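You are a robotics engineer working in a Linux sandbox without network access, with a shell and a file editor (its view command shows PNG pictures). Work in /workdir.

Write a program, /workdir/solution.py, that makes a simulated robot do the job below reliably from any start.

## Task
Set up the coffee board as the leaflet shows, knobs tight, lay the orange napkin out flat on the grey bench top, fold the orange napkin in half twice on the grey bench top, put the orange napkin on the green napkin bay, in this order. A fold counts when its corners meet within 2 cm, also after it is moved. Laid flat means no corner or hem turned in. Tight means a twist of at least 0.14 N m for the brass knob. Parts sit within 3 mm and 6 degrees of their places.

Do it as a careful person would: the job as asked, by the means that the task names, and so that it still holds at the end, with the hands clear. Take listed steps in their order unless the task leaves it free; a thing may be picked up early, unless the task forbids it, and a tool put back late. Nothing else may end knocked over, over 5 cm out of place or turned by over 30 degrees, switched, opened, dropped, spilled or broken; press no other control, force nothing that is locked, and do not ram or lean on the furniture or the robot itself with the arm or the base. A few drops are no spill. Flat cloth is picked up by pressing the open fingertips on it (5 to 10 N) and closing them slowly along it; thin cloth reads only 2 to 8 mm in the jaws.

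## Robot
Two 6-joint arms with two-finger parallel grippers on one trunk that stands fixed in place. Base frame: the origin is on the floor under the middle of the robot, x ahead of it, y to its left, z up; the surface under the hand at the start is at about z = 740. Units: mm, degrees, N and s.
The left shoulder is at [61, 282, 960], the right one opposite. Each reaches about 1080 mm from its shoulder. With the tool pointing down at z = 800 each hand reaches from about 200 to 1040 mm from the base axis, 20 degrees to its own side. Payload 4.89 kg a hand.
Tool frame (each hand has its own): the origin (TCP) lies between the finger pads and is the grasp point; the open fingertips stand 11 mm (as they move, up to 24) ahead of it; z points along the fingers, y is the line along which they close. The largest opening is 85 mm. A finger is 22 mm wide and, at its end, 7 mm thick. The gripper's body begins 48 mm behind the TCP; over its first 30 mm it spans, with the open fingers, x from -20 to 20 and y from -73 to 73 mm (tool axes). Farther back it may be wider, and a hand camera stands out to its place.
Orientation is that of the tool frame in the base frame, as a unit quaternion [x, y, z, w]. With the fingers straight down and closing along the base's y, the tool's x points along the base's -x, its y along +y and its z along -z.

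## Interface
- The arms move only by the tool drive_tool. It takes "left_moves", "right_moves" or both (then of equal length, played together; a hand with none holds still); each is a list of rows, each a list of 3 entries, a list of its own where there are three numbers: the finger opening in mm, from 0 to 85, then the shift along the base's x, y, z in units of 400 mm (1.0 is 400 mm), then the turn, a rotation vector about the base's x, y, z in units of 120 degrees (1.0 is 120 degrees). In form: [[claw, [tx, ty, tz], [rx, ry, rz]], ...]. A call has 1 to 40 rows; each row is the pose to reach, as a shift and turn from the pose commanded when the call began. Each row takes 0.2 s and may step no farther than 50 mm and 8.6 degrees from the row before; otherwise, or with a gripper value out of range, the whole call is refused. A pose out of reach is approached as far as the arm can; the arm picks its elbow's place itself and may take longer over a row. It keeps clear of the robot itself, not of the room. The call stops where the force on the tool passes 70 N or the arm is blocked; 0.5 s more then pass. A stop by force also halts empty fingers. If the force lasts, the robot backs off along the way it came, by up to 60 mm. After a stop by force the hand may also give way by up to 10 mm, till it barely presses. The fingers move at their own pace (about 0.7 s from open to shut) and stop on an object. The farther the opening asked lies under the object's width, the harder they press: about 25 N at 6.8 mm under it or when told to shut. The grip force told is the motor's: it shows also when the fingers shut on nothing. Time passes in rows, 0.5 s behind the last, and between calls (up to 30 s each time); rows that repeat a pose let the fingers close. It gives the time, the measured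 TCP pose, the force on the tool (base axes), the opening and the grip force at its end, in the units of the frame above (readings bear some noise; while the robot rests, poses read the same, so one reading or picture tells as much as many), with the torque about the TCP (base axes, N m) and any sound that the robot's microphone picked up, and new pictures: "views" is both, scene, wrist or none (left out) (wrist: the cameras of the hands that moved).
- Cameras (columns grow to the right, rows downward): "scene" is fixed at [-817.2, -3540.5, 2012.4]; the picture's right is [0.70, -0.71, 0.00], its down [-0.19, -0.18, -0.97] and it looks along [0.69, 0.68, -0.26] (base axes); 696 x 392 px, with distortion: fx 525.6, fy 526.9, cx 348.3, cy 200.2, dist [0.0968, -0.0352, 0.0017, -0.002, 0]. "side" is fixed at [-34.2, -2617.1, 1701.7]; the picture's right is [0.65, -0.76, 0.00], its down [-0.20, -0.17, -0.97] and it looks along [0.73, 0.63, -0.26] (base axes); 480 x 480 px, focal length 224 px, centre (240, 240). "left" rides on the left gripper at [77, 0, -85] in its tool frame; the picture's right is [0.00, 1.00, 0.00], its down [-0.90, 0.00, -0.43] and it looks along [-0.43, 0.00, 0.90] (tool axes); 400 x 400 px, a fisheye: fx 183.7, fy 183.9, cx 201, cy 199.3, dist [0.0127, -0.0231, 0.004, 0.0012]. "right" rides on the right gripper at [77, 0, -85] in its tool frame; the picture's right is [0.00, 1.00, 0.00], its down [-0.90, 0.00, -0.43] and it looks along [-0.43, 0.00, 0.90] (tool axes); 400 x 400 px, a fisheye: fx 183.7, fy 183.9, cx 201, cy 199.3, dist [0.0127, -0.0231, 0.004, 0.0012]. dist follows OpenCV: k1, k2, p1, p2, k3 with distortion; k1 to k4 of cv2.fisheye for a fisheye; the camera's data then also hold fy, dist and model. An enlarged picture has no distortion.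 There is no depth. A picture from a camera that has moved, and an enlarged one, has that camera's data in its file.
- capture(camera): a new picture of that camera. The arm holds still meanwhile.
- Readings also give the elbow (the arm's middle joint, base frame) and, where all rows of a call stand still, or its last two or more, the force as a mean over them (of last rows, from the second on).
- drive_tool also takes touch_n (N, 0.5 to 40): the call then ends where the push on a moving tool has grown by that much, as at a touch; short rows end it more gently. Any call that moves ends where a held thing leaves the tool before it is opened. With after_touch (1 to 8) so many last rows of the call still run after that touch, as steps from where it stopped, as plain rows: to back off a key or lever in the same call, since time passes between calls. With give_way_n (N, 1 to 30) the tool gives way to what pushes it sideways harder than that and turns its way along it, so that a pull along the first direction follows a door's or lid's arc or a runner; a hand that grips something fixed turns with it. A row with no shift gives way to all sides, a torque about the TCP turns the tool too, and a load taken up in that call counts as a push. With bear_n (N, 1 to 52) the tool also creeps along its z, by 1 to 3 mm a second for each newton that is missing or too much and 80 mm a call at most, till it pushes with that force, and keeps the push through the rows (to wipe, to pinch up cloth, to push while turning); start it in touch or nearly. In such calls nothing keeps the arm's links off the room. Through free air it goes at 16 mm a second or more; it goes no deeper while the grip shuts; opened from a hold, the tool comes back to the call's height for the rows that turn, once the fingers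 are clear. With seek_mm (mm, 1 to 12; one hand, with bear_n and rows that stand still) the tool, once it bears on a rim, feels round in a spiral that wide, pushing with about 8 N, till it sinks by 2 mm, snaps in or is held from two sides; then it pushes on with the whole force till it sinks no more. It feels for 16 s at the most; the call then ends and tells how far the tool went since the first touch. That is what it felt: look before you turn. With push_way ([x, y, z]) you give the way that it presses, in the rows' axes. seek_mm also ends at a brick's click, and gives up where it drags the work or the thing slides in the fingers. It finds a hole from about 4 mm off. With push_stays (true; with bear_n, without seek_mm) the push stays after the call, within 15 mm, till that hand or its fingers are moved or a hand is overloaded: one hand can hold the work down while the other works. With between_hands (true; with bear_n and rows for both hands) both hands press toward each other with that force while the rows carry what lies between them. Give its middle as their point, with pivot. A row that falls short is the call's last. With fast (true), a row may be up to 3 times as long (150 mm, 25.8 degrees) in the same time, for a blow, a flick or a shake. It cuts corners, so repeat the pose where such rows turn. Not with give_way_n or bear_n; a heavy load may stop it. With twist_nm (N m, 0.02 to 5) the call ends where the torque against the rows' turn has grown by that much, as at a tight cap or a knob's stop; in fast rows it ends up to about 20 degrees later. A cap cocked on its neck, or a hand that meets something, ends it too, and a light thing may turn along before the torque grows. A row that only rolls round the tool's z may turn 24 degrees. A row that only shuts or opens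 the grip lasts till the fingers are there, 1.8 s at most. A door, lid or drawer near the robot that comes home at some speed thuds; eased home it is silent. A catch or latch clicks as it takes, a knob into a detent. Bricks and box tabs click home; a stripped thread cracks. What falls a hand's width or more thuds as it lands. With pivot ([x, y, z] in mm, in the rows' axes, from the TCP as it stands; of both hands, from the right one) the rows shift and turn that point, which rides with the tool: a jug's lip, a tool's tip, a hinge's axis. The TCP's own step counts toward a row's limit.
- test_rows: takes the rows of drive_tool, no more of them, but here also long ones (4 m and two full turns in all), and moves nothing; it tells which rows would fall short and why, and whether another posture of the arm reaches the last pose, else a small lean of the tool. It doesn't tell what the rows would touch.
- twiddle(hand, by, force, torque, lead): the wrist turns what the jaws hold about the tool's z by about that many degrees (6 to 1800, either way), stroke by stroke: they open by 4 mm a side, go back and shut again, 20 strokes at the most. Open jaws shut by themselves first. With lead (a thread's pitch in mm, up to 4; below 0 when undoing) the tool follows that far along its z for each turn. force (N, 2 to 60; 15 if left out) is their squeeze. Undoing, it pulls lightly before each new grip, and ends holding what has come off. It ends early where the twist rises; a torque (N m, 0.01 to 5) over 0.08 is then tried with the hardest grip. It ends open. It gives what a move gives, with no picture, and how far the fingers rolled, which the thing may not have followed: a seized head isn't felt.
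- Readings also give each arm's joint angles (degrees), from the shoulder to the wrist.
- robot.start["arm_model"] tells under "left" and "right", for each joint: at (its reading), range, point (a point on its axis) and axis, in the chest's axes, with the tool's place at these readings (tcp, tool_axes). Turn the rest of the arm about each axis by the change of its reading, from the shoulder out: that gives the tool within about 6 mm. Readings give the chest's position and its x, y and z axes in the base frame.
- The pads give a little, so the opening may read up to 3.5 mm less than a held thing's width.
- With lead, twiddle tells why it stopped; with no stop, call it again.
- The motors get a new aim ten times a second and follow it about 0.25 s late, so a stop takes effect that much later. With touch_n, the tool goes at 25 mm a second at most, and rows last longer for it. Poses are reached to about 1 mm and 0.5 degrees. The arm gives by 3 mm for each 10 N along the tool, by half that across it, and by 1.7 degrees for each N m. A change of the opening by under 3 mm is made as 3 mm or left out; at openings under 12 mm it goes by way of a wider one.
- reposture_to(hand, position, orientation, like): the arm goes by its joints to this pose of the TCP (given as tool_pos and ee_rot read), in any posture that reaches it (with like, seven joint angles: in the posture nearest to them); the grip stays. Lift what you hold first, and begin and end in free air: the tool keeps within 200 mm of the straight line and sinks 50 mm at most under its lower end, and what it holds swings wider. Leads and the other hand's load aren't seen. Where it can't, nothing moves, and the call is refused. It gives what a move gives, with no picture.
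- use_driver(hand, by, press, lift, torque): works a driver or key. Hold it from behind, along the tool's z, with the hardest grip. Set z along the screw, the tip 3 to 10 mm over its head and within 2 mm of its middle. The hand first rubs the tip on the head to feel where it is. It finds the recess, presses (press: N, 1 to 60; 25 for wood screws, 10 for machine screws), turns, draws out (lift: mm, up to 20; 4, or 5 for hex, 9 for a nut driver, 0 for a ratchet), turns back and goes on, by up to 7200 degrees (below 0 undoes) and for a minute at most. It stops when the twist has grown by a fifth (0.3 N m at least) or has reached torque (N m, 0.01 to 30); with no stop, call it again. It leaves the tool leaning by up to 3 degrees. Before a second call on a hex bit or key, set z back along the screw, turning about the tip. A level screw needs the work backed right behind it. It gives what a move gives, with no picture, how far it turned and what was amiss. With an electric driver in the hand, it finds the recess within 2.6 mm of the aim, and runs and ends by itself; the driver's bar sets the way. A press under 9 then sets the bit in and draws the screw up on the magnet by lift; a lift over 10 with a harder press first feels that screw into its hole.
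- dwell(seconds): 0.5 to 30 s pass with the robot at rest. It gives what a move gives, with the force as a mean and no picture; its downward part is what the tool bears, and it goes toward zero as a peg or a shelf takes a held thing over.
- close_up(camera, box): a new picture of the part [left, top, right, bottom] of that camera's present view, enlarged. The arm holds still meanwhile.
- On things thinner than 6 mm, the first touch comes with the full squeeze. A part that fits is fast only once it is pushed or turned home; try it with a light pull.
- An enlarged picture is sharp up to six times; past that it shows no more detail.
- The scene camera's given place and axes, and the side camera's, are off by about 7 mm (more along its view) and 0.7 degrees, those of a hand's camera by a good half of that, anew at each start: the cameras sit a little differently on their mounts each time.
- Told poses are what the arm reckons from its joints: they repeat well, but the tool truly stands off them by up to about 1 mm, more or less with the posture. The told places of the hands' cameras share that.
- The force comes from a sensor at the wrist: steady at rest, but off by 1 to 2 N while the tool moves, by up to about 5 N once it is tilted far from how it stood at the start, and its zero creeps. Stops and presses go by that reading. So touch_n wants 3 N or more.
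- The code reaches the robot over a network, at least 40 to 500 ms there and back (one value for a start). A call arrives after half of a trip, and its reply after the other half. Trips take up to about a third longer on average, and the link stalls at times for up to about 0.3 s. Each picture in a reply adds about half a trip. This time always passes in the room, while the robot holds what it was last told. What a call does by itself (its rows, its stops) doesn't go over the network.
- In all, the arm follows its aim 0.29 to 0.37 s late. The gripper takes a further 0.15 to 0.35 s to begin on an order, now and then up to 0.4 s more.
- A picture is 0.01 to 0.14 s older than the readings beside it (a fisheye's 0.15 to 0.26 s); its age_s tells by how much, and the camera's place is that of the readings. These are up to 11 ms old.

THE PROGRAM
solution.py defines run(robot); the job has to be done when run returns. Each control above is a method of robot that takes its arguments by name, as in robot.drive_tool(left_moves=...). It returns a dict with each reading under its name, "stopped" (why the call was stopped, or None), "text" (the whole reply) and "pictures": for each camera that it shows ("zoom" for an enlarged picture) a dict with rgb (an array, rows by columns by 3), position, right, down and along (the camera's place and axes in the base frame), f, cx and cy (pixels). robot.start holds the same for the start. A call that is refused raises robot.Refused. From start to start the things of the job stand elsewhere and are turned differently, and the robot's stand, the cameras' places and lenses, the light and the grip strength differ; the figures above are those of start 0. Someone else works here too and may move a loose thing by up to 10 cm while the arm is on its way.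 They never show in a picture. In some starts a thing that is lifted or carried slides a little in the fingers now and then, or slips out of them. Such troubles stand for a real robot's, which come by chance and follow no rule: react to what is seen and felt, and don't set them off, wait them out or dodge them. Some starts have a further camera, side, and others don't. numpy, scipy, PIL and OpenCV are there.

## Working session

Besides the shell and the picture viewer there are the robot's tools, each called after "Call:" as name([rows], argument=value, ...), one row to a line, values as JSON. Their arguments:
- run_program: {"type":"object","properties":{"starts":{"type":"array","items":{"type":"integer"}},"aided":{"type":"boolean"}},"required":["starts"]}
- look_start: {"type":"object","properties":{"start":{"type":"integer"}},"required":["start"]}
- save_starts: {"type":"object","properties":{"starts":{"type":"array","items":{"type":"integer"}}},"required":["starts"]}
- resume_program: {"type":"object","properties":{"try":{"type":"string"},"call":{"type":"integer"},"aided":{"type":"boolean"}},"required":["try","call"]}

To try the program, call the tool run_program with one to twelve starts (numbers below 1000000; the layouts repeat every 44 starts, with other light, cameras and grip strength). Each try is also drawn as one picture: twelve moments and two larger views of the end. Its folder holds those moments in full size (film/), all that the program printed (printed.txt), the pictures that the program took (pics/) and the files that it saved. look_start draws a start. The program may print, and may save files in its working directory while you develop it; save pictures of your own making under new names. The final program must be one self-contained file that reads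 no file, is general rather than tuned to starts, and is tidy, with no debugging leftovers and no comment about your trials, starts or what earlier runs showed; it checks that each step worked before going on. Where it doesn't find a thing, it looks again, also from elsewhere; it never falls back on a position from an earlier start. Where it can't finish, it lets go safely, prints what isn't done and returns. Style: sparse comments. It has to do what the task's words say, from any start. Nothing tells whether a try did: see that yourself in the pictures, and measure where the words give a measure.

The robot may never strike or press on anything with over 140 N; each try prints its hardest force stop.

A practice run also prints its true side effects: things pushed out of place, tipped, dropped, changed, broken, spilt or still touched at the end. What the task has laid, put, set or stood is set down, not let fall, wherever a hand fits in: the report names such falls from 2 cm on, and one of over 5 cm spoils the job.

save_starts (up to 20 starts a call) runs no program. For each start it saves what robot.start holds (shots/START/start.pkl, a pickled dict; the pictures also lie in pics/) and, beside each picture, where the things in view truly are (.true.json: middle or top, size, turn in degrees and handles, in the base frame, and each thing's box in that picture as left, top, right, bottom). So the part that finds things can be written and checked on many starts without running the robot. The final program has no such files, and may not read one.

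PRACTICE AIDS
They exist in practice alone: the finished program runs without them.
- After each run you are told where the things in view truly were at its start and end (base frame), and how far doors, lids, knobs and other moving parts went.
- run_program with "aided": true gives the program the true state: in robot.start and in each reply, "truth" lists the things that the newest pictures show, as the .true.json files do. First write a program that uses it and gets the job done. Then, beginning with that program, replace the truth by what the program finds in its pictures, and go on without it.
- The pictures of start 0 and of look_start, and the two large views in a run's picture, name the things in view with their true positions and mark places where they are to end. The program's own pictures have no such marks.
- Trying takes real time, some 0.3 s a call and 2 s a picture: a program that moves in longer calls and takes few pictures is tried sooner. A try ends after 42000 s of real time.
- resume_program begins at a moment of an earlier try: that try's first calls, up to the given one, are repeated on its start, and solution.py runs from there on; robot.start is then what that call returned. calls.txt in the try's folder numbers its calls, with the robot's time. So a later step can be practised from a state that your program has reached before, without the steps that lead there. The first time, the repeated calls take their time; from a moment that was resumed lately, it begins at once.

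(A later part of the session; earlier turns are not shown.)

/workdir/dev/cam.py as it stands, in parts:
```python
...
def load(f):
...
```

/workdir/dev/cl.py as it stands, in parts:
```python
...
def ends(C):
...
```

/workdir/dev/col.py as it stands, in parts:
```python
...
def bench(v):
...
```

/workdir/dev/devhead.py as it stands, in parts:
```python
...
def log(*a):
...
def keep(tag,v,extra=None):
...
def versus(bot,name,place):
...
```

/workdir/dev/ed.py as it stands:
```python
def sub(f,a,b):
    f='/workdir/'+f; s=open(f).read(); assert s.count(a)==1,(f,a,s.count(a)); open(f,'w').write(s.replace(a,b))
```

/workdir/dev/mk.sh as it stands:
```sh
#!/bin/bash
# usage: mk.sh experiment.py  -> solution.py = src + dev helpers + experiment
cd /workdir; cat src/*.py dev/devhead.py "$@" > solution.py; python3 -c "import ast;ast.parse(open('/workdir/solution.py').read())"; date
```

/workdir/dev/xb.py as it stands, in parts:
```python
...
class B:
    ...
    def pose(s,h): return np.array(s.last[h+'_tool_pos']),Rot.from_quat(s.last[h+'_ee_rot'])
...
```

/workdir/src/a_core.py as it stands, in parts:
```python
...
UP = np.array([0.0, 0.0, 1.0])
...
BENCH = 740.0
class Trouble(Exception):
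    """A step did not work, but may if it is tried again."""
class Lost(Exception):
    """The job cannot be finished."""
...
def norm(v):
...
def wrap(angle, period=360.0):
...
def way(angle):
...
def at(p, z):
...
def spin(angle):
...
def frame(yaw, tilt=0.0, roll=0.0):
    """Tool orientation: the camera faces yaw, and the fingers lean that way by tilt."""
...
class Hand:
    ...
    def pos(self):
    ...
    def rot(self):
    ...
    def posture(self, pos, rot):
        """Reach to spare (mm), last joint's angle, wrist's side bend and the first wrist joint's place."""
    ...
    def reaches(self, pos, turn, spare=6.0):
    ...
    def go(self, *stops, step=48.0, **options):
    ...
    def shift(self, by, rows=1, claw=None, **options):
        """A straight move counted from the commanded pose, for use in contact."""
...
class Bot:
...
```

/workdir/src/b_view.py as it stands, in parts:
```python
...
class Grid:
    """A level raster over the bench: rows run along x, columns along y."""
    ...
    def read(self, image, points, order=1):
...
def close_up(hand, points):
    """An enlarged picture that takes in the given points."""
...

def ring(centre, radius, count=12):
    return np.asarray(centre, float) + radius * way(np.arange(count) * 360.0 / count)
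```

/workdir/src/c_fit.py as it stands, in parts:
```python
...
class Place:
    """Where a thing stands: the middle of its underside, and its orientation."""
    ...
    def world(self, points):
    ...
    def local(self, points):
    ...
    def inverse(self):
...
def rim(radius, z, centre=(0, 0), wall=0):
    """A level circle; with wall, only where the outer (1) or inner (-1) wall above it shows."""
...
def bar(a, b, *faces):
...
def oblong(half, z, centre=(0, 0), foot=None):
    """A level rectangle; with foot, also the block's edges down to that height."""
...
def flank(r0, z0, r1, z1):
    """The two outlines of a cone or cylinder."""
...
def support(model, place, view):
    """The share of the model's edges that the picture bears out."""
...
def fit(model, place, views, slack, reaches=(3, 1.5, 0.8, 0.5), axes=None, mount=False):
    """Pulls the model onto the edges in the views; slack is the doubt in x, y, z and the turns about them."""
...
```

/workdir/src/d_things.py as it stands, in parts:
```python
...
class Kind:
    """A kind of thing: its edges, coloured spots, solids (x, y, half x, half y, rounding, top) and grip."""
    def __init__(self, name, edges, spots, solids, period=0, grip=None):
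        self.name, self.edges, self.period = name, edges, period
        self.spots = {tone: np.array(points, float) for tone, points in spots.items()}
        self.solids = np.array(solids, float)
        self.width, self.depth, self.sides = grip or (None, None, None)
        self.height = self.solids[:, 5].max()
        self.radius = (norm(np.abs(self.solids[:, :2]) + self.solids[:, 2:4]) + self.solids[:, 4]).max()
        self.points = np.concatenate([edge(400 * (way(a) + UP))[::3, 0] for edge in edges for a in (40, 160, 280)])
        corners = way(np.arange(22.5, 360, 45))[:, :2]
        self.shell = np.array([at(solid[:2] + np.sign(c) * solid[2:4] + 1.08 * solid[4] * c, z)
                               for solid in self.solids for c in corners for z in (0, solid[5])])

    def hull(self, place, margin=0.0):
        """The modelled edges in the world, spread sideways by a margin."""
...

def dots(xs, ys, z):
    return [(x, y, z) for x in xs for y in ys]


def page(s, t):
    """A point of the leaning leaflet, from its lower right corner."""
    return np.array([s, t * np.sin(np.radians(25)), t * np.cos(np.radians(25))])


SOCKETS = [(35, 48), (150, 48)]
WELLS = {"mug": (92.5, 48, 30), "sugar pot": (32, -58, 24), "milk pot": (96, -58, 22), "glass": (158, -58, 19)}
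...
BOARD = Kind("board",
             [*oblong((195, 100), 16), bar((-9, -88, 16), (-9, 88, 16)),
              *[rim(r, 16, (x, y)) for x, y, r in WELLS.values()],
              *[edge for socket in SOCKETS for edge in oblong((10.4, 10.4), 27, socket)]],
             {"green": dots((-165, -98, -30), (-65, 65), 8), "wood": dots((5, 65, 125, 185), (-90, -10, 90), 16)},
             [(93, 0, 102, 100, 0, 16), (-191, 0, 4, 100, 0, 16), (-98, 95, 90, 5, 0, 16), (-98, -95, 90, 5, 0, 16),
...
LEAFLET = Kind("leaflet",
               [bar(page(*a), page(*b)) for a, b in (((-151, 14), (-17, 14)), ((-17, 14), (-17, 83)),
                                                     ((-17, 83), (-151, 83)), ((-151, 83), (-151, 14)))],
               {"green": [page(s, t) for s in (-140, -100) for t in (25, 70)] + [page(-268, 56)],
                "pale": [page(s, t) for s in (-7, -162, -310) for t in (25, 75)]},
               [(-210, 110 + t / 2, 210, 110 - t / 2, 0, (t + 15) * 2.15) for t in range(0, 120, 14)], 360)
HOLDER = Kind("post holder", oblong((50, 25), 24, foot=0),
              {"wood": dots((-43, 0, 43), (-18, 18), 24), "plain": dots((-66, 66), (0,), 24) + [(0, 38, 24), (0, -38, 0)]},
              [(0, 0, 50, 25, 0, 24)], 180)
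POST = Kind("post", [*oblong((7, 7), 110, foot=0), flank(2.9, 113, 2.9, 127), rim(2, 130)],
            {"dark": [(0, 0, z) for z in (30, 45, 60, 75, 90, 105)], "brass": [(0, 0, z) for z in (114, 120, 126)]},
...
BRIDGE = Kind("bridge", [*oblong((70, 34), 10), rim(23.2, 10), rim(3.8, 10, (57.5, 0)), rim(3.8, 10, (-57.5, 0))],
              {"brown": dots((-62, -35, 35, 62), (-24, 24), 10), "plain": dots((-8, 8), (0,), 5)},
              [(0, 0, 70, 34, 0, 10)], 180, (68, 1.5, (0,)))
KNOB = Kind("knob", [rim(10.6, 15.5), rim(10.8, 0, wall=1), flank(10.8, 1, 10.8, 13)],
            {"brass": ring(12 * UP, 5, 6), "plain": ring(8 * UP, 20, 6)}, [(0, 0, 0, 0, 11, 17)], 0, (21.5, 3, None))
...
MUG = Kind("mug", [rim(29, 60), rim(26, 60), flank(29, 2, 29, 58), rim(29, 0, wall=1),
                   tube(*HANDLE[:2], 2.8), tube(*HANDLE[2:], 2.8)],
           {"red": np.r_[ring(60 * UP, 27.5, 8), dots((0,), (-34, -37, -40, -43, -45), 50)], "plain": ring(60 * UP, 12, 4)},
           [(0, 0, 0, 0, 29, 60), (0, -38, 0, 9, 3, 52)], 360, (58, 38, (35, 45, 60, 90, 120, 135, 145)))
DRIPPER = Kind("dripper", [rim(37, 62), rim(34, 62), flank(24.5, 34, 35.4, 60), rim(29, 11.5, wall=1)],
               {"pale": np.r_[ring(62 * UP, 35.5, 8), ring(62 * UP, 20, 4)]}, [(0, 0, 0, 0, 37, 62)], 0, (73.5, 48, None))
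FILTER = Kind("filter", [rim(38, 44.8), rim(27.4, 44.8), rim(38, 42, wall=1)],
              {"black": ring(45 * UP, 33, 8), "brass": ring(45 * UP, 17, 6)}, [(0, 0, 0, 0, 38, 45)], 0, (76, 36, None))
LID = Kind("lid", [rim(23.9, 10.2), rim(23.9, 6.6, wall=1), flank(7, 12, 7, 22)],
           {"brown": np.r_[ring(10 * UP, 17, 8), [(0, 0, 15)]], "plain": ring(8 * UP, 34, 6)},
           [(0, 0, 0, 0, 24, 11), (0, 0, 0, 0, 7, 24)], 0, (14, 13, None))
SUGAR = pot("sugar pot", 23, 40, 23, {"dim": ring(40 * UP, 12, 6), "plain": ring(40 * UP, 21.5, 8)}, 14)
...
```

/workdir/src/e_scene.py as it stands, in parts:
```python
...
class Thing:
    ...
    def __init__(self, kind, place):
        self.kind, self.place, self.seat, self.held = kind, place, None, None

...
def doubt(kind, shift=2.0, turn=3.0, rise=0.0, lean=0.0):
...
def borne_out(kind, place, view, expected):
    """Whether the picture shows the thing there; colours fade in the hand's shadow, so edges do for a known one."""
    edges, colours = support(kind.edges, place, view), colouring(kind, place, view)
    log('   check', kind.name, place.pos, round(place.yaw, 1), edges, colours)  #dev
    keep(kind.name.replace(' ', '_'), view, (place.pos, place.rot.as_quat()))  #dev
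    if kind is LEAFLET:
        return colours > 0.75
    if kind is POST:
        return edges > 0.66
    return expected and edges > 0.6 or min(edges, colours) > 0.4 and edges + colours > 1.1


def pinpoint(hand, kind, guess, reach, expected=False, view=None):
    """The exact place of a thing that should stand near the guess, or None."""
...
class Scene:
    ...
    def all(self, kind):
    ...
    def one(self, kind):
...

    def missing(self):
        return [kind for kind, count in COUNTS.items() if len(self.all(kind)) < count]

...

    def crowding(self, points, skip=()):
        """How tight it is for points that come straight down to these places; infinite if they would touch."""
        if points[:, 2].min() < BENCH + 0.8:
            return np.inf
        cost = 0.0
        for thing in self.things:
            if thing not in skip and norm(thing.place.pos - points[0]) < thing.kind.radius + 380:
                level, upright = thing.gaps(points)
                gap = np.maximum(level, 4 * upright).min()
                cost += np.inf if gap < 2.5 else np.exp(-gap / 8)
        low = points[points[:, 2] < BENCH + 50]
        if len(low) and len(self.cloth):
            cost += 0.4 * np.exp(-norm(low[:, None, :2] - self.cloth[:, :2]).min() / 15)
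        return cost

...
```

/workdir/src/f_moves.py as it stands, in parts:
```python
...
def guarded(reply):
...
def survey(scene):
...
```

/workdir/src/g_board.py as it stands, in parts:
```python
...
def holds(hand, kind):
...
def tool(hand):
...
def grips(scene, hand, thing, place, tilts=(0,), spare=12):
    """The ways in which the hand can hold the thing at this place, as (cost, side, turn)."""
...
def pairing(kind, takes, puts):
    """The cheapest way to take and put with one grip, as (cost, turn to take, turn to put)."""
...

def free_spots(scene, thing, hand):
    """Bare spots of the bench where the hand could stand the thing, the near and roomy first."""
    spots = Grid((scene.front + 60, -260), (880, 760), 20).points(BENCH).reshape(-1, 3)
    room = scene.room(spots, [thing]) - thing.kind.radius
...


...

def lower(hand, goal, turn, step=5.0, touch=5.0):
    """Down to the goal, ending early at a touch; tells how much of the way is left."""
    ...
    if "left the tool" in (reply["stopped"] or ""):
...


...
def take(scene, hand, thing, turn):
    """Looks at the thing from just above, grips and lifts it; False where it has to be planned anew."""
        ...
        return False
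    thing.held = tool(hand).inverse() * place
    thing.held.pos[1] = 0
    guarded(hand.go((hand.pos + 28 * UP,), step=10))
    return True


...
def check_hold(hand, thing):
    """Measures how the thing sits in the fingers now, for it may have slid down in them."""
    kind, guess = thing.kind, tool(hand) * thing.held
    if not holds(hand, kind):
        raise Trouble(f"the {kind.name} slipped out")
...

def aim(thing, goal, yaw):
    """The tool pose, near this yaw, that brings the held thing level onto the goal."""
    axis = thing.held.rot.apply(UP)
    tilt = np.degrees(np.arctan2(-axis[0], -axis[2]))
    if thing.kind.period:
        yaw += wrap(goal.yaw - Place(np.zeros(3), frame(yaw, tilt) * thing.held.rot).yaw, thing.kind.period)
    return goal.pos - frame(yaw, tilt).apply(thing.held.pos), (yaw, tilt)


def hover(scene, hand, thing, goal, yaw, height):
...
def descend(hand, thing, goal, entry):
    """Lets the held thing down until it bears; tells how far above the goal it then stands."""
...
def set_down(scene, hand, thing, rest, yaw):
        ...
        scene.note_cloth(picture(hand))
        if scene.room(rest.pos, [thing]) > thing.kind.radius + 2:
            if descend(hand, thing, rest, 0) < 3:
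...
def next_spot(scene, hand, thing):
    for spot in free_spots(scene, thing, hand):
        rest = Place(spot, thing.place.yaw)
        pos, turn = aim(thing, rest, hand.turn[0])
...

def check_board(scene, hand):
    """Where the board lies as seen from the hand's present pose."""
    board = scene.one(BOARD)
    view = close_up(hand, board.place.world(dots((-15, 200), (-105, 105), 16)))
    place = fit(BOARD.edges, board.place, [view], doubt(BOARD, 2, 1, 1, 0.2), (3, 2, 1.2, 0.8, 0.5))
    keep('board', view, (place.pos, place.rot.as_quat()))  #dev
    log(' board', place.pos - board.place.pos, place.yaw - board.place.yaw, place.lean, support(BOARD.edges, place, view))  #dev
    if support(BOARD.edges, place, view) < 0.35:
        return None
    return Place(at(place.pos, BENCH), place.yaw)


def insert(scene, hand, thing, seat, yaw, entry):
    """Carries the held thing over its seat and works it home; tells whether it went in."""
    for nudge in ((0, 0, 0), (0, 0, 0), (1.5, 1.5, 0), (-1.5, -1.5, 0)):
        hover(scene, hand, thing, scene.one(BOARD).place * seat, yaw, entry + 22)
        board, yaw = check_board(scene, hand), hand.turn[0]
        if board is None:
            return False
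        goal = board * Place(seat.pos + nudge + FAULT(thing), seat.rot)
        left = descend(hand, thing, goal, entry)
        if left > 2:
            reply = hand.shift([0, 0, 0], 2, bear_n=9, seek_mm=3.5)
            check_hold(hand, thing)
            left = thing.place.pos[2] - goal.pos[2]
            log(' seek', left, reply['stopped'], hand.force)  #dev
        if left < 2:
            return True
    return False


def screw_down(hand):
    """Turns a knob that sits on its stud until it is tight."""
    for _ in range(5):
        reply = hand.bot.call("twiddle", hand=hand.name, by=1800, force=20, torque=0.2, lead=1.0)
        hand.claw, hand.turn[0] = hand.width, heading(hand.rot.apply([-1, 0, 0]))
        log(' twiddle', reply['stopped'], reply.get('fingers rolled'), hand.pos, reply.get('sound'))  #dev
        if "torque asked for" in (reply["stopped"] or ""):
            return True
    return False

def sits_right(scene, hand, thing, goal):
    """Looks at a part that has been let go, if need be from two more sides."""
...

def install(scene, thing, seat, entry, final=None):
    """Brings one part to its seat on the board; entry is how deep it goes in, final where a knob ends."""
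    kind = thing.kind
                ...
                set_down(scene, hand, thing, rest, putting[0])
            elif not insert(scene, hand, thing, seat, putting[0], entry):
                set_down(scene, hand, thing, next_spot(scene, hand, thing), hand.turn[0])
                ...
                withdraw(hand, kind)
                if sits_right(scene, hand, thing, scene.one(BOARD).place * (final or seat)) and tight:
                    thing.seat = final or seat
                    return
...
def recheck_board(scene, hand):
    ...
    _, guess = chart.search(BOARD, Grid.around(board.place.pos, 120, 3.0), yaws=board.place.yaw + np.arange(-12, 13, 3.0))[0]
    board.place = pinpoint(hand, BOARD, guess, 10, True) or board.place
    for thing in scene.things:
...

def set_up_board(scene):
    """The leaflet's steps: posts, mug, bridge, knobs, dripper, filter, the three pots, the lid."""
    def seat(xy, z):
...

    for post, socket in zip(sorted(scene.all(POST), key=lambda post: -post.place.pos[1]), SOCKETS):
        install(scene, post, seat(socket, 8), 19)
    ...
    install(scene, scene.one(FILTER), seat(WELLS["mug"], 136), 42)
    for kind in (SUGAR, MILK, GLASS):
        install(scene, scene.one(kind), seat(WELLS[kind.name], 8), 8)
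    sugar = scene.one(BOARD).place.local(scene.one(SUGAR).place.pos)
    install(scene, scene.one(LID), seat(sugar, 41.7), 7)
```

```bash
cd /workdir && cat > /tmp/e.py <<'E'
exec(open('/workdir/dev/ed.py').read())
D='src/d_things.py'; S='src/e_scene.py'; G='src/g_board.py'
sub(D,"return np.array([s, t * np.sin(np.radians(25)), t * np.cos(np.radians(25))])","return np.array([s, t * np.sin(np.radians(30)), 0.8 + t * np.cos(np.radians(30))])")
sub(D,'''               [bar(page(*a), page(*b)) for a, b in (((-151, 14), (-17, 14)), ((-17, 14), (-17, 83)),
                                                     ((-17, 83), (-151, 83)), ((-151, 83), (-151, 14)))],''',
'''               [*[bar(page(-151.7, t), page(-17.2, t)) for t in (0, 10.7, 80)],
                *[bar(page(s, 12), page(s, 78)) for s in (0, -17.2, -88.4, -151.7)]],''')
sub(D,'for t in (25, 70)] + [page(-268, 56)]','for t in (23, 68)] + [page(-268, 54)]')
sub(D,"[(-210, 110 + t / 2, 210, 110 - t / 2, 0, (t + 15) * 2.15) for t in range(0, 120, 14)]","[(-210, 110 + t / 2, 210, 110 - t / 2, 0, (t + 18) * 1.74) for t in range(0, 150, 15)]")
sub(D,"[(0, 0, 50, 25, 0, 24)], 180)","[(0, 0, 50, 25, 0, 24)], 180, (50, 6, (0,)))")
sub(D,'''POST = Kind("post", [*oblong((7, 7), 110, foot=0), flank(2.9, 113, 2.9, 127), rim(2, 130)],''',
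'''STUD = [flank(2.9, 121, 2.9, 128), rim(2, 130)]
POST = Kind("post", [*oblong((7, 7), 110, foot=0), flank(2.9, 113, 2.9, 127), rim(2, 130)],''')
sub(D,'''        corners = way(np.arange(22.5, 360, 45))[:, :2]
''','''        half = self.solids[0, 2:4]
        self.discs = (dots(np.linspace(-1, 1, 3) * (half[0] - half[1]), (0,), 0), half[1] * 2 ** 0.5) if half.any() \\
            else ([(0, 0, 0)], self.radius)
        corners = way(np.arange(22.5, 360, 45))[:, :2]
''')
sub(D,'''def dots(xs, ys, z):
    return [(x, y, z) for x in xs for y in ys]


''','')
sub('src/b_view.py','def ring(centre','''def dots(xs, ys, z):
    return [(x, y, z) for x in xs for y in ys]


def ring(centre''')
sub(S,'''        return colours > 0.75
    if kind is POST:
        return edges > 0.66
    return expected and edges > 0.6 or min(edges, colours) > 0.4 and edges + colours > 1.1
''','''        return edges > 0.4 and edges + colours > 0.95
    if kind is POST:
        return edges > 0.66
    return edges > 0.61 and (expected or colours > 0.3) or kind is KNOB and min(edges, colours) > 0.44
''')
sub(S,'''        for thing in self.things:
            if thing.kind is LEAFLET:
''','''        for thing in self.things:
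            if kind is LEAFLET:
                if thing.kind is BOARD and thing.place.local(place.pos)[1] < 105:
                    return True
            elif thing.kind is LEAFLET:
''')
sub(S,'''    def crowding(self, points''','''    def room_for(self, thing, spots, yaw):
        """The gap that would be left round the thing if it stood at these spots."""
        centres, radius = thing.kind.discs
        return self.room(spots[..., None, :] + spin(yaw).apply(centres), [thing]).min(-1) - radius

    def crowding(self, points''')
# ---- board handling
s=open('/workdir/'+G).read()
def block(s,start,end,new):
    i=s.index(start); j=s.index(end,i); return s[:i]+new+s[j:]
s=block(s,'def free_spots(','def lower(','''def free_spots(scene, thing, hand, yaw):
    """Bare spots of the bench where the hand could stand the thing, the near and roomy first."""
    spots = Grid((scene.front + 50, -300), (900, 760), 20).points(BENCH).reshape(-1, 3)
    room = scene.room_for(thing, spots, yaw)
    order = np.argsort(norm(spots - thing.place.pos) / 25 - np.minimum(room, 50))
    return [spots[k] for k in order if room[k] > 6 and hand.reaches(spots[k] + 100 * UP, (0, 0), 30)]


def route(scene, thing, goal):
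    """The grips, hand and place for the next leg; a thing beyond one hand's reach goes by a free spot on the bench."""
    kind, hands, tilts = thing.kind, scene.bot.hands, (0, 15, -15, 30, -30, 42, -42)
    puts = {hand: grips(scene, hand, thing, goal, spare=25) for hand in hands}
    options = [(*pairing(kind, grips(scene, hand, thing, thing.place), puts[hand]), hand, goal) for hand in hands]
    for hand in hands if min(option[0] for option in options) > 1.6 else ():
        takes = grips(scene, hand, thing, thing.place, tilts)
        leaning, tried = {take[2][1] for take in sorted(takes)[:8]}, []
        if takes and kind is not KNOB:
            cost, *turns = pairing(kind, takes, grips(scene, hand, thing, goal, tilts[1:5], 25))
            options.append((cost + 1.0, *turns, hand, goal))
        for spot in free_spots(scene, thing, hand, goal.yaw) if takes else ():
            rest = Place(spot, goal.yaw)
            if len(tried) < 5 and all(norm(spot - other) > 35 for other in tried):
                onward = min(pairing(kind, grips(scene, last, thing, rest, spare=25), puts[last])[0] for last in hands)
                if onward < np.inf:
                    cost, *turns = pairing(kind, takes, grips(scene, hand, thing, rest, leaning))
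                    options.append((cost + onward + (2.5 if kind is POST else 0.6), *turns, hand, rest))
                    tried.append(spot)
    best = min(options, key=lambda option: option[0])
    if best[0] == np.inf:
        raise Lost(f"neither hand can get at the {kind.name}")
    return best[1:]


''')
s=s.replace('''    thing.held = tool(hand).inverse() * place
    thing.held.pos[1] = 0
''','''    thing.held = tool(hand).inverse() * place
    thing.held.pos[1] = 0
    thing.gripped = thing.held
''')
s=block(s,'    kind, guess = thing.kind, tool(hand) * thing.held\n    if not holds','def aim(','''    kind, first, last = thing.kind, tool(hand) * thing.gripped, tool(hand) * thing.held
    if not holds(hand, kind):
        raise Trouble(f"the {kind.name} slipped out")
    view = close_up(hand, np.r_[kind.hull(last, 6), kind.hull(last) - 12 * UP])
    starts = [Place(first.pos - by * UP, first.rot) for by in range(0, 16, 3)] + [last]
    places = [fit(kind.edges, start, [view], [1, 0.5, 1.2, 1.2, 1.5, 3 * (kind is MUG)], (2, 1.2, 0.7, 0.5), tool(hand))
              for start in starts]
    thing.place = max(places, key=lambda place: support(kind.edges, place, view) - norm(place.pos - last.pos) / 150)
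    keep('held_' + kind.name.replace(' ', '_'), view, (thing.place.pos, thing.place.rot.as_quat()))  #dev
    log(' held', kind.name, hand.width, 'change', thing.place.pos - first.pos, (thing.place.rot * first.rot.inv()).as_rotvec(degrees=True), support(kind.edges, thing.place, view), versus(hand.bot, kind.name, thing.place))  #dev
    thing.held = tool(hand).inverse() * thing.place


''')
s=s.replace('''    axis = thing.held.rot.apply(UP)
    tilt = np.degrees(np.arctan2(-axis[0], -axis[2]))
    if thing.kind.period:
        yaw += wrap(goal.yaw - Place(np.zeros(3), frame(yaw, tilt) * thing.held.rot).yaw, thing.kind.period)
    return goal.pos - frame(yaw, tilt).apply(thing.held.pos), (yaw, tilt)
''','''    axis = thing.held.rot.apply(UP)
    tilt = np.degrees(np.arctan2(-axis[0], -axis[2]))
    if thing.kind.period:
        yaw += wrap(goal.yaw - Place(np.zeros(3), frame(yaw, tilt) * thing.held.rot).yaw, thing.kind.period)
    return goal.pos - frame(yaw, tilt).apply(thing.held.pos), (yaw, tilt)
''')
s=s.replace("if scene.room(rest.pos, [thing]) > thing.kind.radius + 2:","if scene.room_for(thing, rest.pos, rest.yaw) > 0:")
s=s.replace("for spot in free_spots(scene, thing, hand):\n        rest = Place(spot, thing.place.yaw)","for spot in free_spots(scene, thing, hand, thing.place.yaw):\n        rest = Place(spot, thing.place.yaw)")
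s=block(s,'def check_board(','def screw_down(','''def check_board(scene, hand):
    """Where the board lies as seen from the hand's present pose."""
    board = scene.one(BOARD)
    view = close_up(hand, board.place.world(dots((-15, 200), (-105, 105), 16)))
    place = fit(BOARD.edges, board.place, [view], doubt(BOARD, 2, 1, 1, 0.2), (5, 3, 2, 1.2, 0.8, 0.5))
    keep('board', view, (place.pos, place.rot.as_quat()))  #dev
    log(' board', place.pos - board.place.pos, place.yaw - board.place.yaw, place.lean, support(BOARD.edges, place, view))  #dev
    if support(BOARD.edges, place, view) < 0.35:
        return None
    place = Place(at(place.pos, BENCH), place.yaw)
    if norm(place.pos - board.place.pos) > 1.5:
        scene.move_board(place)
    return place


def offset_of(hand, edges, place):
    """How far a part that is to take another stands off its place on the board."""
    points = place.world(np.concatenate([edge(place.local(hand.pos)) for edge in edges + [rim(12, 125 * (edges is STUD))]])[:, 0])
    view = close_up(hand, points)
    starts = [Place(place.pos + shift, place.rot) for shift in (np.zeros(3), *ring(np.zeros(3), 1.8, 6))]
    found = max((fit(edges, start, [view], [1.5, 1.5, 0, 0, 0, 0], (1.5, 1, 0.7, 0.5)) for start in starts),
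                key=lambda found: support(edges, found, view) - norm(found.pos - place.pos) / 40)
    keep('guide', view, (found.pos, found.rot.as_quat()))  #dev
    log(' guide', found.pos - place.pos, support(edges, found, view))  #dev
    return (found.pos - place.pos) * (support(edges, found, view) > 0.5)


def insert(scene, hand, thing, seat, yaw, entry, guide):
    """Carries the held thing over its seat and works it home; tells whether it went in."""
    for nudge in ((0, 0, 0), (0, 0, 0), (1, 1, 0), (-1, -1, 0)):
        hover(scene, hand, thing, scene.one(BOARD).place * seat, yaw, entry + 32)
        board, yaw = check_board(scene, hand), hand.turn[0]
        if board is None:
            return False
        goal = board * Place(seat.pos + nudge, seat.rot)
        if guide is not None:
            goal.pos += offset_of(hand, STUD if guide.kind is POST else guide.kind.edges, board * guide.seat)
        left = descend(hand, thing, goal, entry)
        if left < max(2, min(entry - 3, 12)):
            return True
        if thing.kind is KNOB:
            # It may have caught the thread, and would then pull the post out.
            guarded(hand.go((None, (yaw + 60 * np.sign(100 - hand.posture(hand.pos, hand.rot)[1]), hand.turn[1]))))
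        else:
            reply = hand.shift([0, 0, 0], 2, bear_n=9, seek_mm=3.5, push_way=[0, 0, -1])
            check_hold(hand, thing)
            log(' seek', thing.place.pos[2] - goal.pos[2], reply['stopped'], hand.force)  #dev
            if thing.place.pos[2] - goal.pos[2] < max(2, min(entry - 3, 12)):
                return True
    return False


''')
s=s.replace("def install(scene, thing, seat, entry, final=None):","def install(scene, thing, seat, entry, guide=None, final=None):")
s=s.replace("entry is how deep it goes in, final where a knob ends.","entry is how deep it goes in, guide the part that takes it.")
s=s.replace("putting[0], entry):","putting[0], entry, guide):")
s=s.replace('''                if sits_right(scene, hand, thing, scene.one(BOARD).place * (final or seat)) and tight:
''','''                board = check_board(scene, hand) or scene.one(BOARD).place
                if sits_right(scene, hand, thing, board * (final or seat)) and tight or kind is KNOB and tight:
''')
s=block(s,'    board.place = pinpoint(hand, BOARD, guess, 10, True)','def set_up_board','''    scene.move_board(pinpoint(hand, BOARD, guess, 10, True) or board.place)


''')
s=block(s,'    for post, socket in zip(sorted','    for kind in (SUGAR','''    posts = sorted(scene.all(POST), key=lambda post: -post.place.pos[1])
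    for post, socket in zip(posts, SOCKETS):
        install(scene, post, seat(socket, 8), 19)
    install(scene, scene.one(MUG), seat(WELLS["mug"], 8), 8)
    install(scene, scene.one(BRIDGE), seat(WELLS["mug"], 118), 20)
    for knob, post, socket in zip(scene.all(KNOB), posts, SOCKETS):
        install(scene, knob, seat(socket, 134.4), 4, post, seat(socket, 128))
    install(scene, scene.one(DRIPPER), seat(WELLS["mug"], 116.5), 12, scene.one(BRIDGE))
    install(scene, scene.one(FILTER), seat(WELLS["mug"], 136), 42)
''')
s=block(s,'    sugar = scene.one(BOARD).place.local','41.7), 7)','    install(scene, scene.one(LID), seat(WELLS["sugar pot"], ').replace('41.7), 7)','41.7), 7, scene.one(SUGAR))')
open('/workdir/'+G,'w').write(s)
sub(S,"self.kind, self.place, self.seat, self.held = kind, place, None, None","self.kind, self.place, self.seat, self.held, self.gripped = kind, place, None, None, None")
sub(S,'''    def missing(self):''','''    def move_board(self, place):
        self.one(BOARD).place = place
        for thing in self.things:
            if thing.seat is not None:
                thing.place = place * thing.seat

    def missing(self):''')
E
python3 /tmp/e.py && sed -i '/^def FAULT/d' dev/devhead.py && tail -22 src/g_board.py && grep -h "twiddle" runs/016_start1/trace.txt | cut -c1-400 | head -3
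cat > /tmp/r.py <<'E'
exec(open('/workdir/dev/lib.py').read())
s=pickle.load(open('shots/0/start.pkl','rb'))
class FR: pass
r=FR(); r.start=s; b=Bot(r)
for y in (-60,0,60): print(y,b.left.posture(np.array([800,200,900.]),frame(y))[1], b.right.posture(np.array([800,-100,900.]),frame(y))[1])
E
python3 /tmp/r.py
```

```text
    scene.move_board(pinpoint(hand, BOARD, guess, 10, True) or board.place)


def set_up_board(scene):
    """The leaflet's steps: posts, mug, bridge, knobs, dripper, filter, the three pots, the lid."""
    def seat(xy, z):
        return Place(at(xy, z))

    posts = sorted(scene.all(POST), key=lambda post: -post.place.pos[1])
    for post, socket in zip(posts, SOCKETS):
        install(scene, post, seat(socket, 8), 19)
    install(scene, scene.one(MUG), seat(WELLS["mug"], 8), 8)
    install(scene, scene.one(BRIDGE), seat(WELLS["mug"], 118), 20)
    for knob, post, socket in zip(scene.all(KNOB), posts, SOCKETS):
        install(scene, knob, seat(socket, 134.4), 4, post, seat(socket, 128))
    install(scene, scene.one(DRIPPER), seat(WELLS["mug"], 116.5), 12, scene.one(BRIDGE))
    install(scene, scene.one(FILTER), seat(WELLS["mug"], 136), 42)
    for kind in (SUGAR, MILK, GLASS):
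        install(scene, scene.one(kind), seat(WELLS[kind.name], 8), 8)
    install(scene, scene.one(LID), seat(WELLS["sugar pot"], 41.7), 7, scene.one(SUGAR))


165 t=365.0 rt=425 twiddle {'hand': 'left', 'by': 1800, 'force': 20, 'torque': 0.2, 'lead': 1.0} left [743.1, 301.0, 898.8] w=34.0 F=[-0.3, 0.5, 0.4]  ['fingers rolled: 1040.0', 'strokes: 7']
166 t=428.3 rt=520 twiddle {'hand': 'left', 'by': 1800, 'force': 20, 'torque': 0.2, 'lead': 1.0} left [743.4, 301.8, 896.0] w=34.0 F=[-0.4, 0.1, -0.1]  ['fingers rolled: 900.0', 'strokes: 6']
167 t=464.2 rt=574 twiddle {'hand': 'left', 'by': 1800, 'force': 20, 'torque': 0.2, 'lead': 1.0} left [743.4, 300.8, 895.7] w=33.7 F=[-0.4, 0.5, 0.1] STOP:the twist at the wrist rose to the torque asked for ['fingers rolled: 232.0', 'strokes: 4', 'stopped: the twist at the wrist rose to the torque asked for']
-60 53.44795712832403 73.81769081327066
0 -6.5520428716759564 13.817690813270673
60 -66.55204287167595 -46.18230918672932
```

```bash
cd /workdir && cat > /tmp/e.py <<'E'
exec(open('/workdir/dev/ed.py').read())
G='src/g_board.py'
sub(G,"(yaw + 60 * np.sign(100 - hand.posture(hand.pos, hand.rot)[1]), hand.turn[1])","(yaw + 60, hand.turn[1])")
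sub(G,"""for edge in edges + [rim(12, 125 * (edges is STUD))]])[:, 0])
    view = close_up(hand, points)""","""for edge in edges])[:, 0])
    view = close_up(hand, points[:, None] + ring(np.zeros(3), 12, 4))""")
E
python3 /tmp/e.py; cat > dev/s1.py <<'E'
import traceback
def run(robot):
    b=Bot(robot); sc=Scene(b)
    try:
        survey(sc)
        log('front',sc.fronts,'t',b.now['time'])
        _pickle.dump([(t.kind.name,t.place.pos,t.place.yaw) for t in sc.things],open('things.pkl','wb'))
        set_up_board(sc)
        log('BOARD DONE',b.now['time'])
        _pickle.dump(dict(things=[(t.kind.name,t.place.pos,t.place.yaw) for t in sc.things],fronts=sc.fronts,cloth=sc.cloth,hands=[(h.mount,h.white) for h in b.hands]),open('state.pkl','wb'))
        log('STATE',repr(dict(things=[(t.kind.name,t.place.pos.round(2).tolist(),round(float(t.place.yaw),2)) for t in sc.things],fronts=[float(sc.front)],hands=[(h.mount.round(3).tolist(),h.white.tolist()) for h in b.hands])))
    except Exception as e: log('TROUBLE',traceback.format_exc())
E
dev/mk.sh dev/s1.py; timeout 500 python3 dev/reach.py 4 35 0 17 25
```

```text
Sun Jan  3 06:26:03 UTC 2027
4 ['post tilt 30', 'post tilt 15', 'bridge tilt 30']
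35 ['bridge tilt -15']
0 ['post tilt -15', 'post tilt 15']
17 ['knob tilt 15']
25 ['knob tilt 30']
```

Call:
run_program(starts=[4,35,0,5,6,9,11], aided=true)

```text
start 4: the program ran to its end; ended at 885 s after 320 calls; force stops 0; side effects: none; picture: runs/017_start4/film.png
truly, at the start (base frame, mm): coffee board middle [783.0, 249.0, 753.0], turned -91.0 degrees; stand bridge middle [996.0, -164.0, 745.0], turned -122.0 degrees; coffee dripper middle [587.0, 173.0, 771.0], turned -68.0 degrees; stand post middle [851.0, -134.0, 811.0], turned -101.0 degrees; stand post middle [840.0, -189.0, 811.0], turned -101.0 degrees; mesh filter middle [602.0, 284.0, 762.0], turned -82.0 degrees; enamel mug middle [586.0, 404.0, 770.0], turned -83.0 degrees; sugar pot middle [675.0, 514.0, 760.0], turned -28.0 degrees; milk pot middle [632.0, 5.0, 767.0], turned 163.0 degrees; small water glass middle [773.0, -2.0, 771.0], turned -2.0 degrees; sugar pot lid middle [594.0, 523.0, 752.0], turned 93.0 degrees; brass knob middle [895.0, -344.0, 748.0], turned -97.0 degrees; brass knob middle [787.0, -297.0, 748.0], turned -77.0 degrees; orange napkin middle [665.0, -188.0, 756.0], its own corners [[741.0, -88.0, 741.0], [744.0, -143.0, 743.0], [599.0, -270.0, 741.0], [623.0, -195.0, 741.0]], 32% lying open; grey bench top top [880.0, 50.0, 740.0], turned -90.0 degrees; green napkin bay top [784.0, 347.0, 748.0], turned -91.0 degrees
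truly, at the end (base frame, mm): coffee board middle [783.0, 249.0, 753.0], turned -91.0 degrees; stand bridge middle [831.0, 155.0, 863.0], turned -90.0 degrees; coffee dripper middle [830.0, 155.0, 887.0], turned -114.0 degrees; stand post middle [831.0, 213.0, 813.0], turned -93.0 degrees; stand post middle [830.0, 98.0, 813.0], turned -92.0 degrees; mesh filter middle [830.0, 155.0, 898.0], turned -53.0 degrees; enamel mug middle [820.0, 156.0, 778.0], turned -91.0 degrees; sugar pot middle [726.0, 217.0, 768.0], turned -36.0 degrees; milk pot middle [724.0, 152.0, 775.0], turned -138.0 degrees; small water glass middle [723.0, 92.0, 779.0], turned 27.0 degrees; sugar pot lid middle [725.0, 217.0, 793.0], turned 27.0 degrees; brass knob middle [830.0, 98.0, 876.0], turned -101.0 degrees; brass knob middle [831.0, 213.0, 876.0], turned -58.0 degrees; orange napkin middle [665.0, -188.0, 756.0], its own corners [[741.0, -88.0, 741.0], [744.0, -143.0, 743.0], [599.0, -270.0, 741.0], [623.0, -195.0, 741.0]], 32% lying open; grey bench top top [880.0, 50.0, 740.0], turned -90.0 degrees; green napkin bay top [785.0, 347.0, 748.0], turned -91.0 degrees

start 35: the program ran to its end; ended at 913 s after 334 calls; force stops 0; side effects: none; picture: runs/017_start35/film.png
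truly, at the start (base frame, mm): coffee board middle [722.0, 315.0, 753.0], turned -91.0 degrees; stand bridge middle [787.0, 24.0, 745.0], turned -92.0 degrees; coffee dripper middle [511.0, 215.0, 771.0], turned -75.0 degrees; stand post middle [672.0, -160.0, 811.0], turned -91.0 degrees; stand post middle [671.0, -216.0, 811.0], turned -91.0 degrees; mesh filter middle [551.0, 330.0, 762.0], turned -65.0 degrees; enamel mug middle [558.0, 442.0, 770.0], turned -88.0 degrees; sugar pot middle [459.0, 434.0, 760.0], turned -87.0 degrees; milk pot middle [469.0, 95.0, 767.0], turned 89.0 degrees; small water glass middle [565.0, 35.0, 771.0], turned -169.0 degrees; sugar pot lid middle [648.0, 627.0, 752.0], turned 39.0 degrees; brass knob middle [756.0, -176.0, 748.0], turned 166.0 degrees; brass knob middle [750.0, -271.0, 748.0], turned 48.0 degrees; orange napkin middle [556.0, -93.0, 754.0], its own corners [[666.0, -11.0, 741.0], [650.0, -83.0, 741.0], [461.0, -105.0, 755.0], [532.0, -99.0, 768.0]], 30% lying open; grey bench top top [780.0, 100.0, 740.0], turned -90.0 degrees; green napkin bay top [724.0, 413.0, 748.0], turned -91.0 degrees
truly, at the end (base frame, mm): coffee board middle [722.0, 315.0, 753.0], turned -91.0 degrees; stand bridge middle [769.0, 222.0, 863.0], turned -91.0 degrees; coffee dripper middle [768.0, 221.0, 887.0], turned -106.0 degrees; stand post middle [770.0, 279.0, 813.0], turned 178.0 degrees; stand post middle [767.0, 164.0, 813.0], turned -93.0 degrees; mesh filter middle [768.0, 221.0, 898.0], turned -51.0 degrees; enamel mug middle [758.0, 222.0, 778.0], turned -91.0 degrees; sugar pot middle [664.0, 284.0, 768.0], turned -133.0 degrees; milk pot middle [662.0, 219.0, 775.0], turned 132.0 degrees; small water glass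 middle [661.0, 157.0, 779.0], turned -50.0 degrees; sugar pot lid middle [664.0, 283.0, 793.0], turned -37.0 degrees; brass knob middle [767.0, 164.0, 876.0], turned 160.0 degrees; brass knob middle [770.0, 279.0, 876.0], turned 56.0 degrees; orange napkin middle [556.0, -93.0, 754.0], its own corners [[666.0, -11.0, 741.0], [650.0, -83.0, 741.0], [461.0, -105.0, 755.0], [532.0, -99.0, 768.0]], 30% lying open; grey bench top top [780.0, 100.0, 740.0], turned -90.0 degrees; green napkin bay top [724.0, 413.0, 748.0], turned -91.0 degrees

start 0: the program ran to its end; ended at 797 s after 293 calls; force stops 0; side effects: none; picture: runs/017_start0/film.png
truly, at the start (base frame, mm): coffee board middle [759.0, 265.0, 753.0], turned -93.0 degrees; stand bridge middle [826.0, -71.0, 745.0], turned -98.0 degrees; coffee dripper middle [536.0, 181.0, 771.0], turned 98.0 degrees; stand post middle [753.0, -211.0, 811.0], turned -98.0 degrees; stand post middle [744.0, -266.0, 811.0], turned -98.0 degrees; mesh filter middle [588.0, 301.0, 762.0], turned -90.0 degrees; enamel mug middle [656.0, 616.0, 770.0], turned 142.0 degrees; sugar pot middle [586.0, 404.0, 760.0], turned -62.0 degrees; milk pot middle [557.0, 95.0, 767.0], turned 105.0 degrees; small water glass middle [548.0, 21.0, 771.0], turned 79.0 degrees; sugar pot lid middle [559.0, 484.0, 752.0], turned -28.0 degrees; brass knob middle [649.0, -250.0, 748.0], turned -103.0 degrees; brass knob middle [765.0, -371.0, 748.0], turned -37.0 degrees; orange napkin middle [670.0, -99.0, 757.0], its own corners [[773.0, -19.0, 746.0], [762.0, -67.0, 742.0], [583.0, -179.0, 741.0], [547.0, -65.0, 741.0]], 35% lying open; grey bench top top [830.0, 50.0, 740.0], turned -90.0 degrees; green napkin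 bay top [764.0, 363.0, 748.0], turned -93.0 degrees
truly, at the end (base frame, mm): coffee board middle [759.0, 265.0, 753.0], turned -93.0 degrees; stand bridge middle [802.0, 171.0, 863.0], turned -92.0 degrees; coffee dripper middle [802.0, 170.0, 887.0], turned 155.0 degrees; stand post middle [805.0, 228.0, 813.0], turned 175.0 degrees; stand post middle [799.0, 112.0, 813.0], turned -96.0 degrees; mesh filter middle [801.0, 171.0, 898.0], turned -108.0 degrees; enamel mug middle [791.0, 171.0, 778.0], turned -93.0 degrees; sugar pot middle [699.0, 236.0, 768.0], turned -65.0 degrees; milk pot middle [696.0, 172.0, 775.0], turned 72.0 degrees; small water glass middle [693.0, 110.0, 779.0], turned 135.0 degrees; sugar pot lid middle [700.0, 236.0, 793.0], turned -106.0 degrees; brass knob middle [799.0, 112.0, 876.0], turned -24.0 degrees; brass knob middle [805.0, 228.0, 876.0], turned -91.0 degrees; orange napkin middle [670.0, -99.0, 757.0], its own corners [[773.0, -19.0, 746.0], [762.0, -67.0, 742.0], [583.0, -179.0, 741.0], [547.0, -65.0, 741.0]], 35% lying open; grey bench top top [830.0, 50.0, 740.0], turned -90.0 degrees; green napkin bay top [764.0, 363.0, 748.0], turned -93.0 degrees

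start 5: the program ran to its end; ended at 891 s after 293 calls; force stops 0; side effects: none; picture: runs/017_start5/film.png
truly, at the start (base frame, mm): coffee board middle [752.0, 283.0, 753.0], turned -92.0 degrees; stand bridge middle [804.0, -8.0, 745.0], turned -81.0 degrees; coffee dripper middle [578.0, 182.0, 771.0], turned 33.0 degrees; stand post middle [787.0, -184.0, 811.0], turned -124.0 degrees; stand post middle [756.0, -230.0, 811.0], turned -124.0 degrees; mesh filter middle [574.0, 314.0, 762.0], turned -91.0 degrees; enamel mug middle [663.0, 652.0, 770.0], turned 26.0 degrees; sugar pot middle [598.0, 462.0, 760.0], turned -53.0 degrees; milk pot middle [542.0, 87.0, 767.0], turned -68.0 degrees; small water glass middle [515.0, -66.0, 771.0], turned 98.0 degrees; sugar pot lid middle [783.0, 535.0, 752.0], turned -90.0 degrees; brass knob middle [867.0, -286.0, 748.0], turned -103.0 degrees; brass knob middle [887.0, -158.0, 748.0], turned 85.0 degrees; orange napkin middle [662.0, -117.0, 757.0], its own corners [[757.0, -33.0, 741.0], [750.0, -96.0, 743.0], [578.0, -177.0, 741.0], [554.0, -74.0, 741.0]], 35% lying open; grey bench top top [830.0, 100.0, 740.0], turned -90.0 degrees; green napkin bay top [754.0, 381.0, 748.0], turned -92.0 degrees
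truly, at the end (base frame, mm): coffee board middle [752.0, 283.0, 753.0], turned -92.0 degrees; stand bridge middle [798.0, 189.0, 863.0], turned -91.0 degrees; coffee dripper middle [797.0, 189.0, 887.0], turned -14.0 degrees; stand post middle [799.0, 247.0, 813.0], turned -93.0 degrees; stand post middle [796.0, 132.0, 813.0], turned -92.0 degrees; mesh filter middle [798.0, 189.0, 898.0], turned -33.0 degrees; enamel mug middle [786.0, 190.0, 778.0], turned -92.0 degrees; sugar pot middle [692.0, 253.0, 768.0], turned -99.0 degrees; milk pot middle [690.0, 189.0, 775.0], turned -24.0 degrees; small water glass middle [690.0, 127.0, 779.0], turned -173.0 degrees; sugar pot lid middle [692.0, 253.0, 793.0], turned -166.0 degrees; brass knob middle [796.0, 132.0, 876.0], turned -88.0 degrees; brass knob middle [799.0, 247.0, 876.0], turned 70.0 degrees; orange napkin middle [662.0, -117.0, 757.0], its own corners [[757.0, -33.0, 741.0], [750.0, -96.0, 743.0], [578.0, -177.0, 741.0], [554.0, -74.0, 741.0]], 35% lying open; grey bench top top [830.0, 100.0, 740.0], turned -90.0 degrees; green napkin bay top [754.0, 381.0, 748.0], turned -92.0 degrees

start 6: the program ran to its end; ended at 876 s after 298 calls; force stops 0; side effects: none; picture: runs/017_start6/film.png
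truly, at the start (base frame, mm): coffee board middle [744.0, 375.0, 753.0], turned -93.0 degrees; stand bridge middle [812.0, 68.0, 745.0], turned -104.0 degrees; coffee dripper middle [537.0, 273.0, 771.0], turned -93.0 degrees; stand post middle [832.0, -73.0, 811.0], turned -117.0 degrees; stand post middle [806.0, -123.0, 811.0], turned -117.0 degrees; mesh filter middle [572.0, 386.0, 762.0], turned -73.0 degrees; enamel mug middle [539.0, 499.0, 770.0], turned 86.0 degrees; sugar pot middle [665.0, 677.0, 760.0], turned 108.0 degrees; milk pot middle [569.0, 65.0, 767.0], turned -31.0 degrees; small water glass middle [556.0, 175.0, 771.0], turned 164.0 degrees; sugar pot lid middle [569.0, 613.0, 752.0], turned -174.0 degrees; brass knob middle [1004.0, -120.0, 748.0], turned 151.0 degrees; brass knob middle [891.0, -324.0, 748.0], turned 66.0 degrees; orange napkin middle [603.0, -75.0, 756.0], its own corners [[703.0, 23.0, 750.0], [687.0, -51.0, 741.0], [490.0, -122.0, 741.0], [569.0, -93.0, 749.0]], 27% lying open; grey bench top top [830.0, 150.0, 740.0], turned -90.0 degrees; green napkin bay top [748.0, 473.0, 748.0], turned -93.0 degrees
truly, at the end (base frame, mm): coffee board middle [744.0, 375.0, 753.0], turned -93.0 degrees; stand bridge middle [788.0, 280.0, 863.0], turned -92.0 degrees; coffee dripper middle [788.0, 280.0, 887.0], turned -161.0 degrees; stand post middle [790.0, 338.0, 813.0], turned -94.0 degrees; stand post middle [785.0, 223.0, 813.0], turned -95.0 degrees; mesh filter middle [788.0, 281.0, 898.0], turned -1.0 degrees; enamel mug middle [777.0, 282.0, 778.0], turned -93.0 degrees; sugar pot middle [684.0, 347.0, 768.0], turned 57.0 degrees; milk pot middle [682.0, 281.0, 775.0], turned 57.0 degrees; small water glass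 middle [678.0, 220.0, 779.0], turned -138.0 degrees; sugar pot lid middle [684.0, 347.0, 793.0], turned 109.0 degrees; brass knob middle [790.0, 338.0, 876.0], turned 95.0 degrees; brass knob middle [785.0, 223.0, 876.0], turned 4.0 degrees; orange napkin middle [603.0, -75.0, 756.0], its own corners [[703.0, 23.0, 750.0], [687.0, -51.0, 741.0], [490.0, -122.0, 741.0], [569.0, -93.0, 749.0]], 27% lying open; grey bench top top [830.0, 150.0, 740.0], turned -90.0 degrees; green napkin bay top [748.0, 473.0, 748.0], turned -93.0 degrees

start 9: the program ran to its end; ended at 925 s after 276 calls; force stops 0; side effects: none; picture: runs/017_start9/film.png
truly, at the start (base frame, mm): coffee board middle [761.0, 381.0, 753.0], turned -93.0 degrees; stand bridge middle [817.0, 42.0, 745.0], turned -50.0 degrees; coffee dripper middle [569.0, 243.0, 771.0], turned -86.0 degrees; stand post middle [793.0, -101.0, 811.0], turned -99.0 degrees; stand post middle [785.0, -156.0, 811.0], turned -99.0 degrees; mesh filter middle [561.0, 399.0, 762.0], turned 110.0 degrees; enamel mug middle [649.0, 650.0, 770.0], turned -83.0 degrees; sugar pot middle [523.0, 502.0, 760.0], turned 10.0 degrees; milk pot middle [583.0, 87.0, 767.0], turned -117.0 degrees; small water glass middle [699.0, 121.0, 771.0], turned 93.0 degrees; sugar pot lid middle [602.0, 528.0, 752.0], turned 165.0 degrees; brass knob middle [950.0, -21.0, 748.0], turned -76.0 degrees; brass knob middle [878.0, -173.0, 748.0], turned 176.0 degrees; orange napkin middle [600.0, -72.0, 756.0], its own corners [[712.0, 2.0, 748.0], [683.0, -68.0, 741.0], [486.0, -125.0, 741.0], [489.0, -23.0, 742.0]], 31% lying open; grey bench top top [830.0, 150.0, 740.0], turned -90.0 degrees; green napkin bay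 top [766.0, 479.0, 748.0], turned -93.0 degrees
truly, at the end (base frame, mm): coffee board middle [761.0, 380.0, 753.0], turned -93.0 degrees; stand bridge middle [911.0, 223.0, 762.0], turned -87.0 degrees; coffee dripper middle [569.0, 243.0, 771.0], turned -86.0 degrees; stand post middle [914.0, 166.0, 812.0], turned -176.0 degrees; stand post middle [908.0, 281.0, 812.0], turned 95.0 degrees; mesh filter middle [561.0, 399.0, 762.0], turned 110.0 degrees; enamel mug middle [794.0, 286.0, 778.0], turned -94.0 degrees; sugar pot middle [523.0, 502.0, 760.0], turned 10.0 degrees; milk pot middle [583.0, 87.0, 767.0], turned -117.0 degrees; small water glass middle [699.0, 121.0, 771.0], turned 93.0 degrees; sugar pot lid middle [602.0, 528.0, 752.0], turned 165.0 degrees; orange napkin middle [600.0, -72.0, 756.0], its own corners [[712.0, 2.0, 748.0], [683.0, -68.0, 741.0], [486.0, -125.0, 741.0], [489.0, -23.0, 742.0]], 31% lying open; grey bench top top [830.0, 150.0, 740.0], turned -90.0 degrees; green napkin bay top [766.0, 478.0, 748.0], turned -93.0 degrees; post holder middle [789.0, -129.0, 752.0], turned -99.0 degrees

start 11: the program ran to its end; ended at 954 s after 290 calls; force stops 0; side effects: none; picture: runs/017_start11/film.png
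truly, at the start (base frame, mm): coffee board middle [710.0, 403.0, 753.0], turned -92.0 degrees; stand bridge middle [789.0, -297.0, 745.0], turned -67.0 degrees; coffee dripper middle [494.0, 313.0, 771.0], turned 4.0 degrees; stand post middle [875.0, -75.0, 811.0], turned -75.0 degrees; stand post middle [889.0, -129.0, 811.0], turned -75.0 degrees; mesh filter middle [532.0, 417.0, 762.0], turned -110.0 degrees; enamel mug middle [517.0, 558.0, 770.0], turned 144.0 degrees; sugar pot middle [578.0, 654.0, 760.0], turned 146.0 degrees; milk pot middle [482.0, 159.0, 767.0], turned -42.0 degrees; small water glass middle [560.0, 229.0, 771.0], turned -94.0 degrees; sugar pot lid middle [557.0, 745.0, 752.0], turned 114.0 degrees; brass knob middle [766.0, 54.0, 748.0], turned 0.0 degrees; brass knob middle [632.0, -79.0, 748.0], turned -6.0 degrees; orange napkin middle [561.0, -20.0, 757.0], its own corners [[672.0, 48.0, 741.0], [658.0, -9.0, 741.0], [432.0, -57.0, 741.0], [542.0, -39.0, 767.0]], 27% lying open; grey bench top top [780.0, 200.0, 740.0], turned -90.0 degrees; green napkin bay top [714.0, 500.0, 748.0], turned -92.0 degrees
truly, at the end (base frame, mm): coffee board middle [707.0, 403.0, 753.0], turned -93.0 degrees; stand bridge middle [751.0, 308.0, 863.0], turned 88.0 degrees; coffee dripper middle [751.0, 309.0, 887.0], turned 76.0 degrees; stand post middle [753.0, 366.0, 813.0], turned -3.0 degrees; stand post middle [749.0, 252.0, 813.0], turned -94.0 degrees; mesh filter middle [752.0, 309.0, 898.0], turned -52.0 degrees; enamel mug middle [740.0, 309.0, 778.0], turned -93.0 degrees; sugar pot middle [648.0, 375.0, 768.0], turned 145.0 degrees; milk pot middle [645.0, 310.0, 775.0], turned -14.0 degrees; small water glass middle [642.0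, 248.0, 779.0], turned -36.0 degrees; sugar pot lid middle [648.0, 375.0, 793.0], turned 36.0 degrees; brass knob middle [753.0, 366.0, 876.0], turned -11.0 degrees; brass knob middle [749.0, 252.0, 876.0], turned 34.0 degrees; orange napkin middle [561.0, -20.0, 757.0], its own corners [[672.0, 48.0, 741.0], [658.0, -9.0, 741.0], [432.0, -57.0, 741.0], [542.0, -39.0, 767.0]], 27% lying open; grey bench top top [780.0, 200.0, 740.0], turned -90.0 degrees; green napkin bay top [712.0, 501.0, 748.0], turned -93.0 degrees
```

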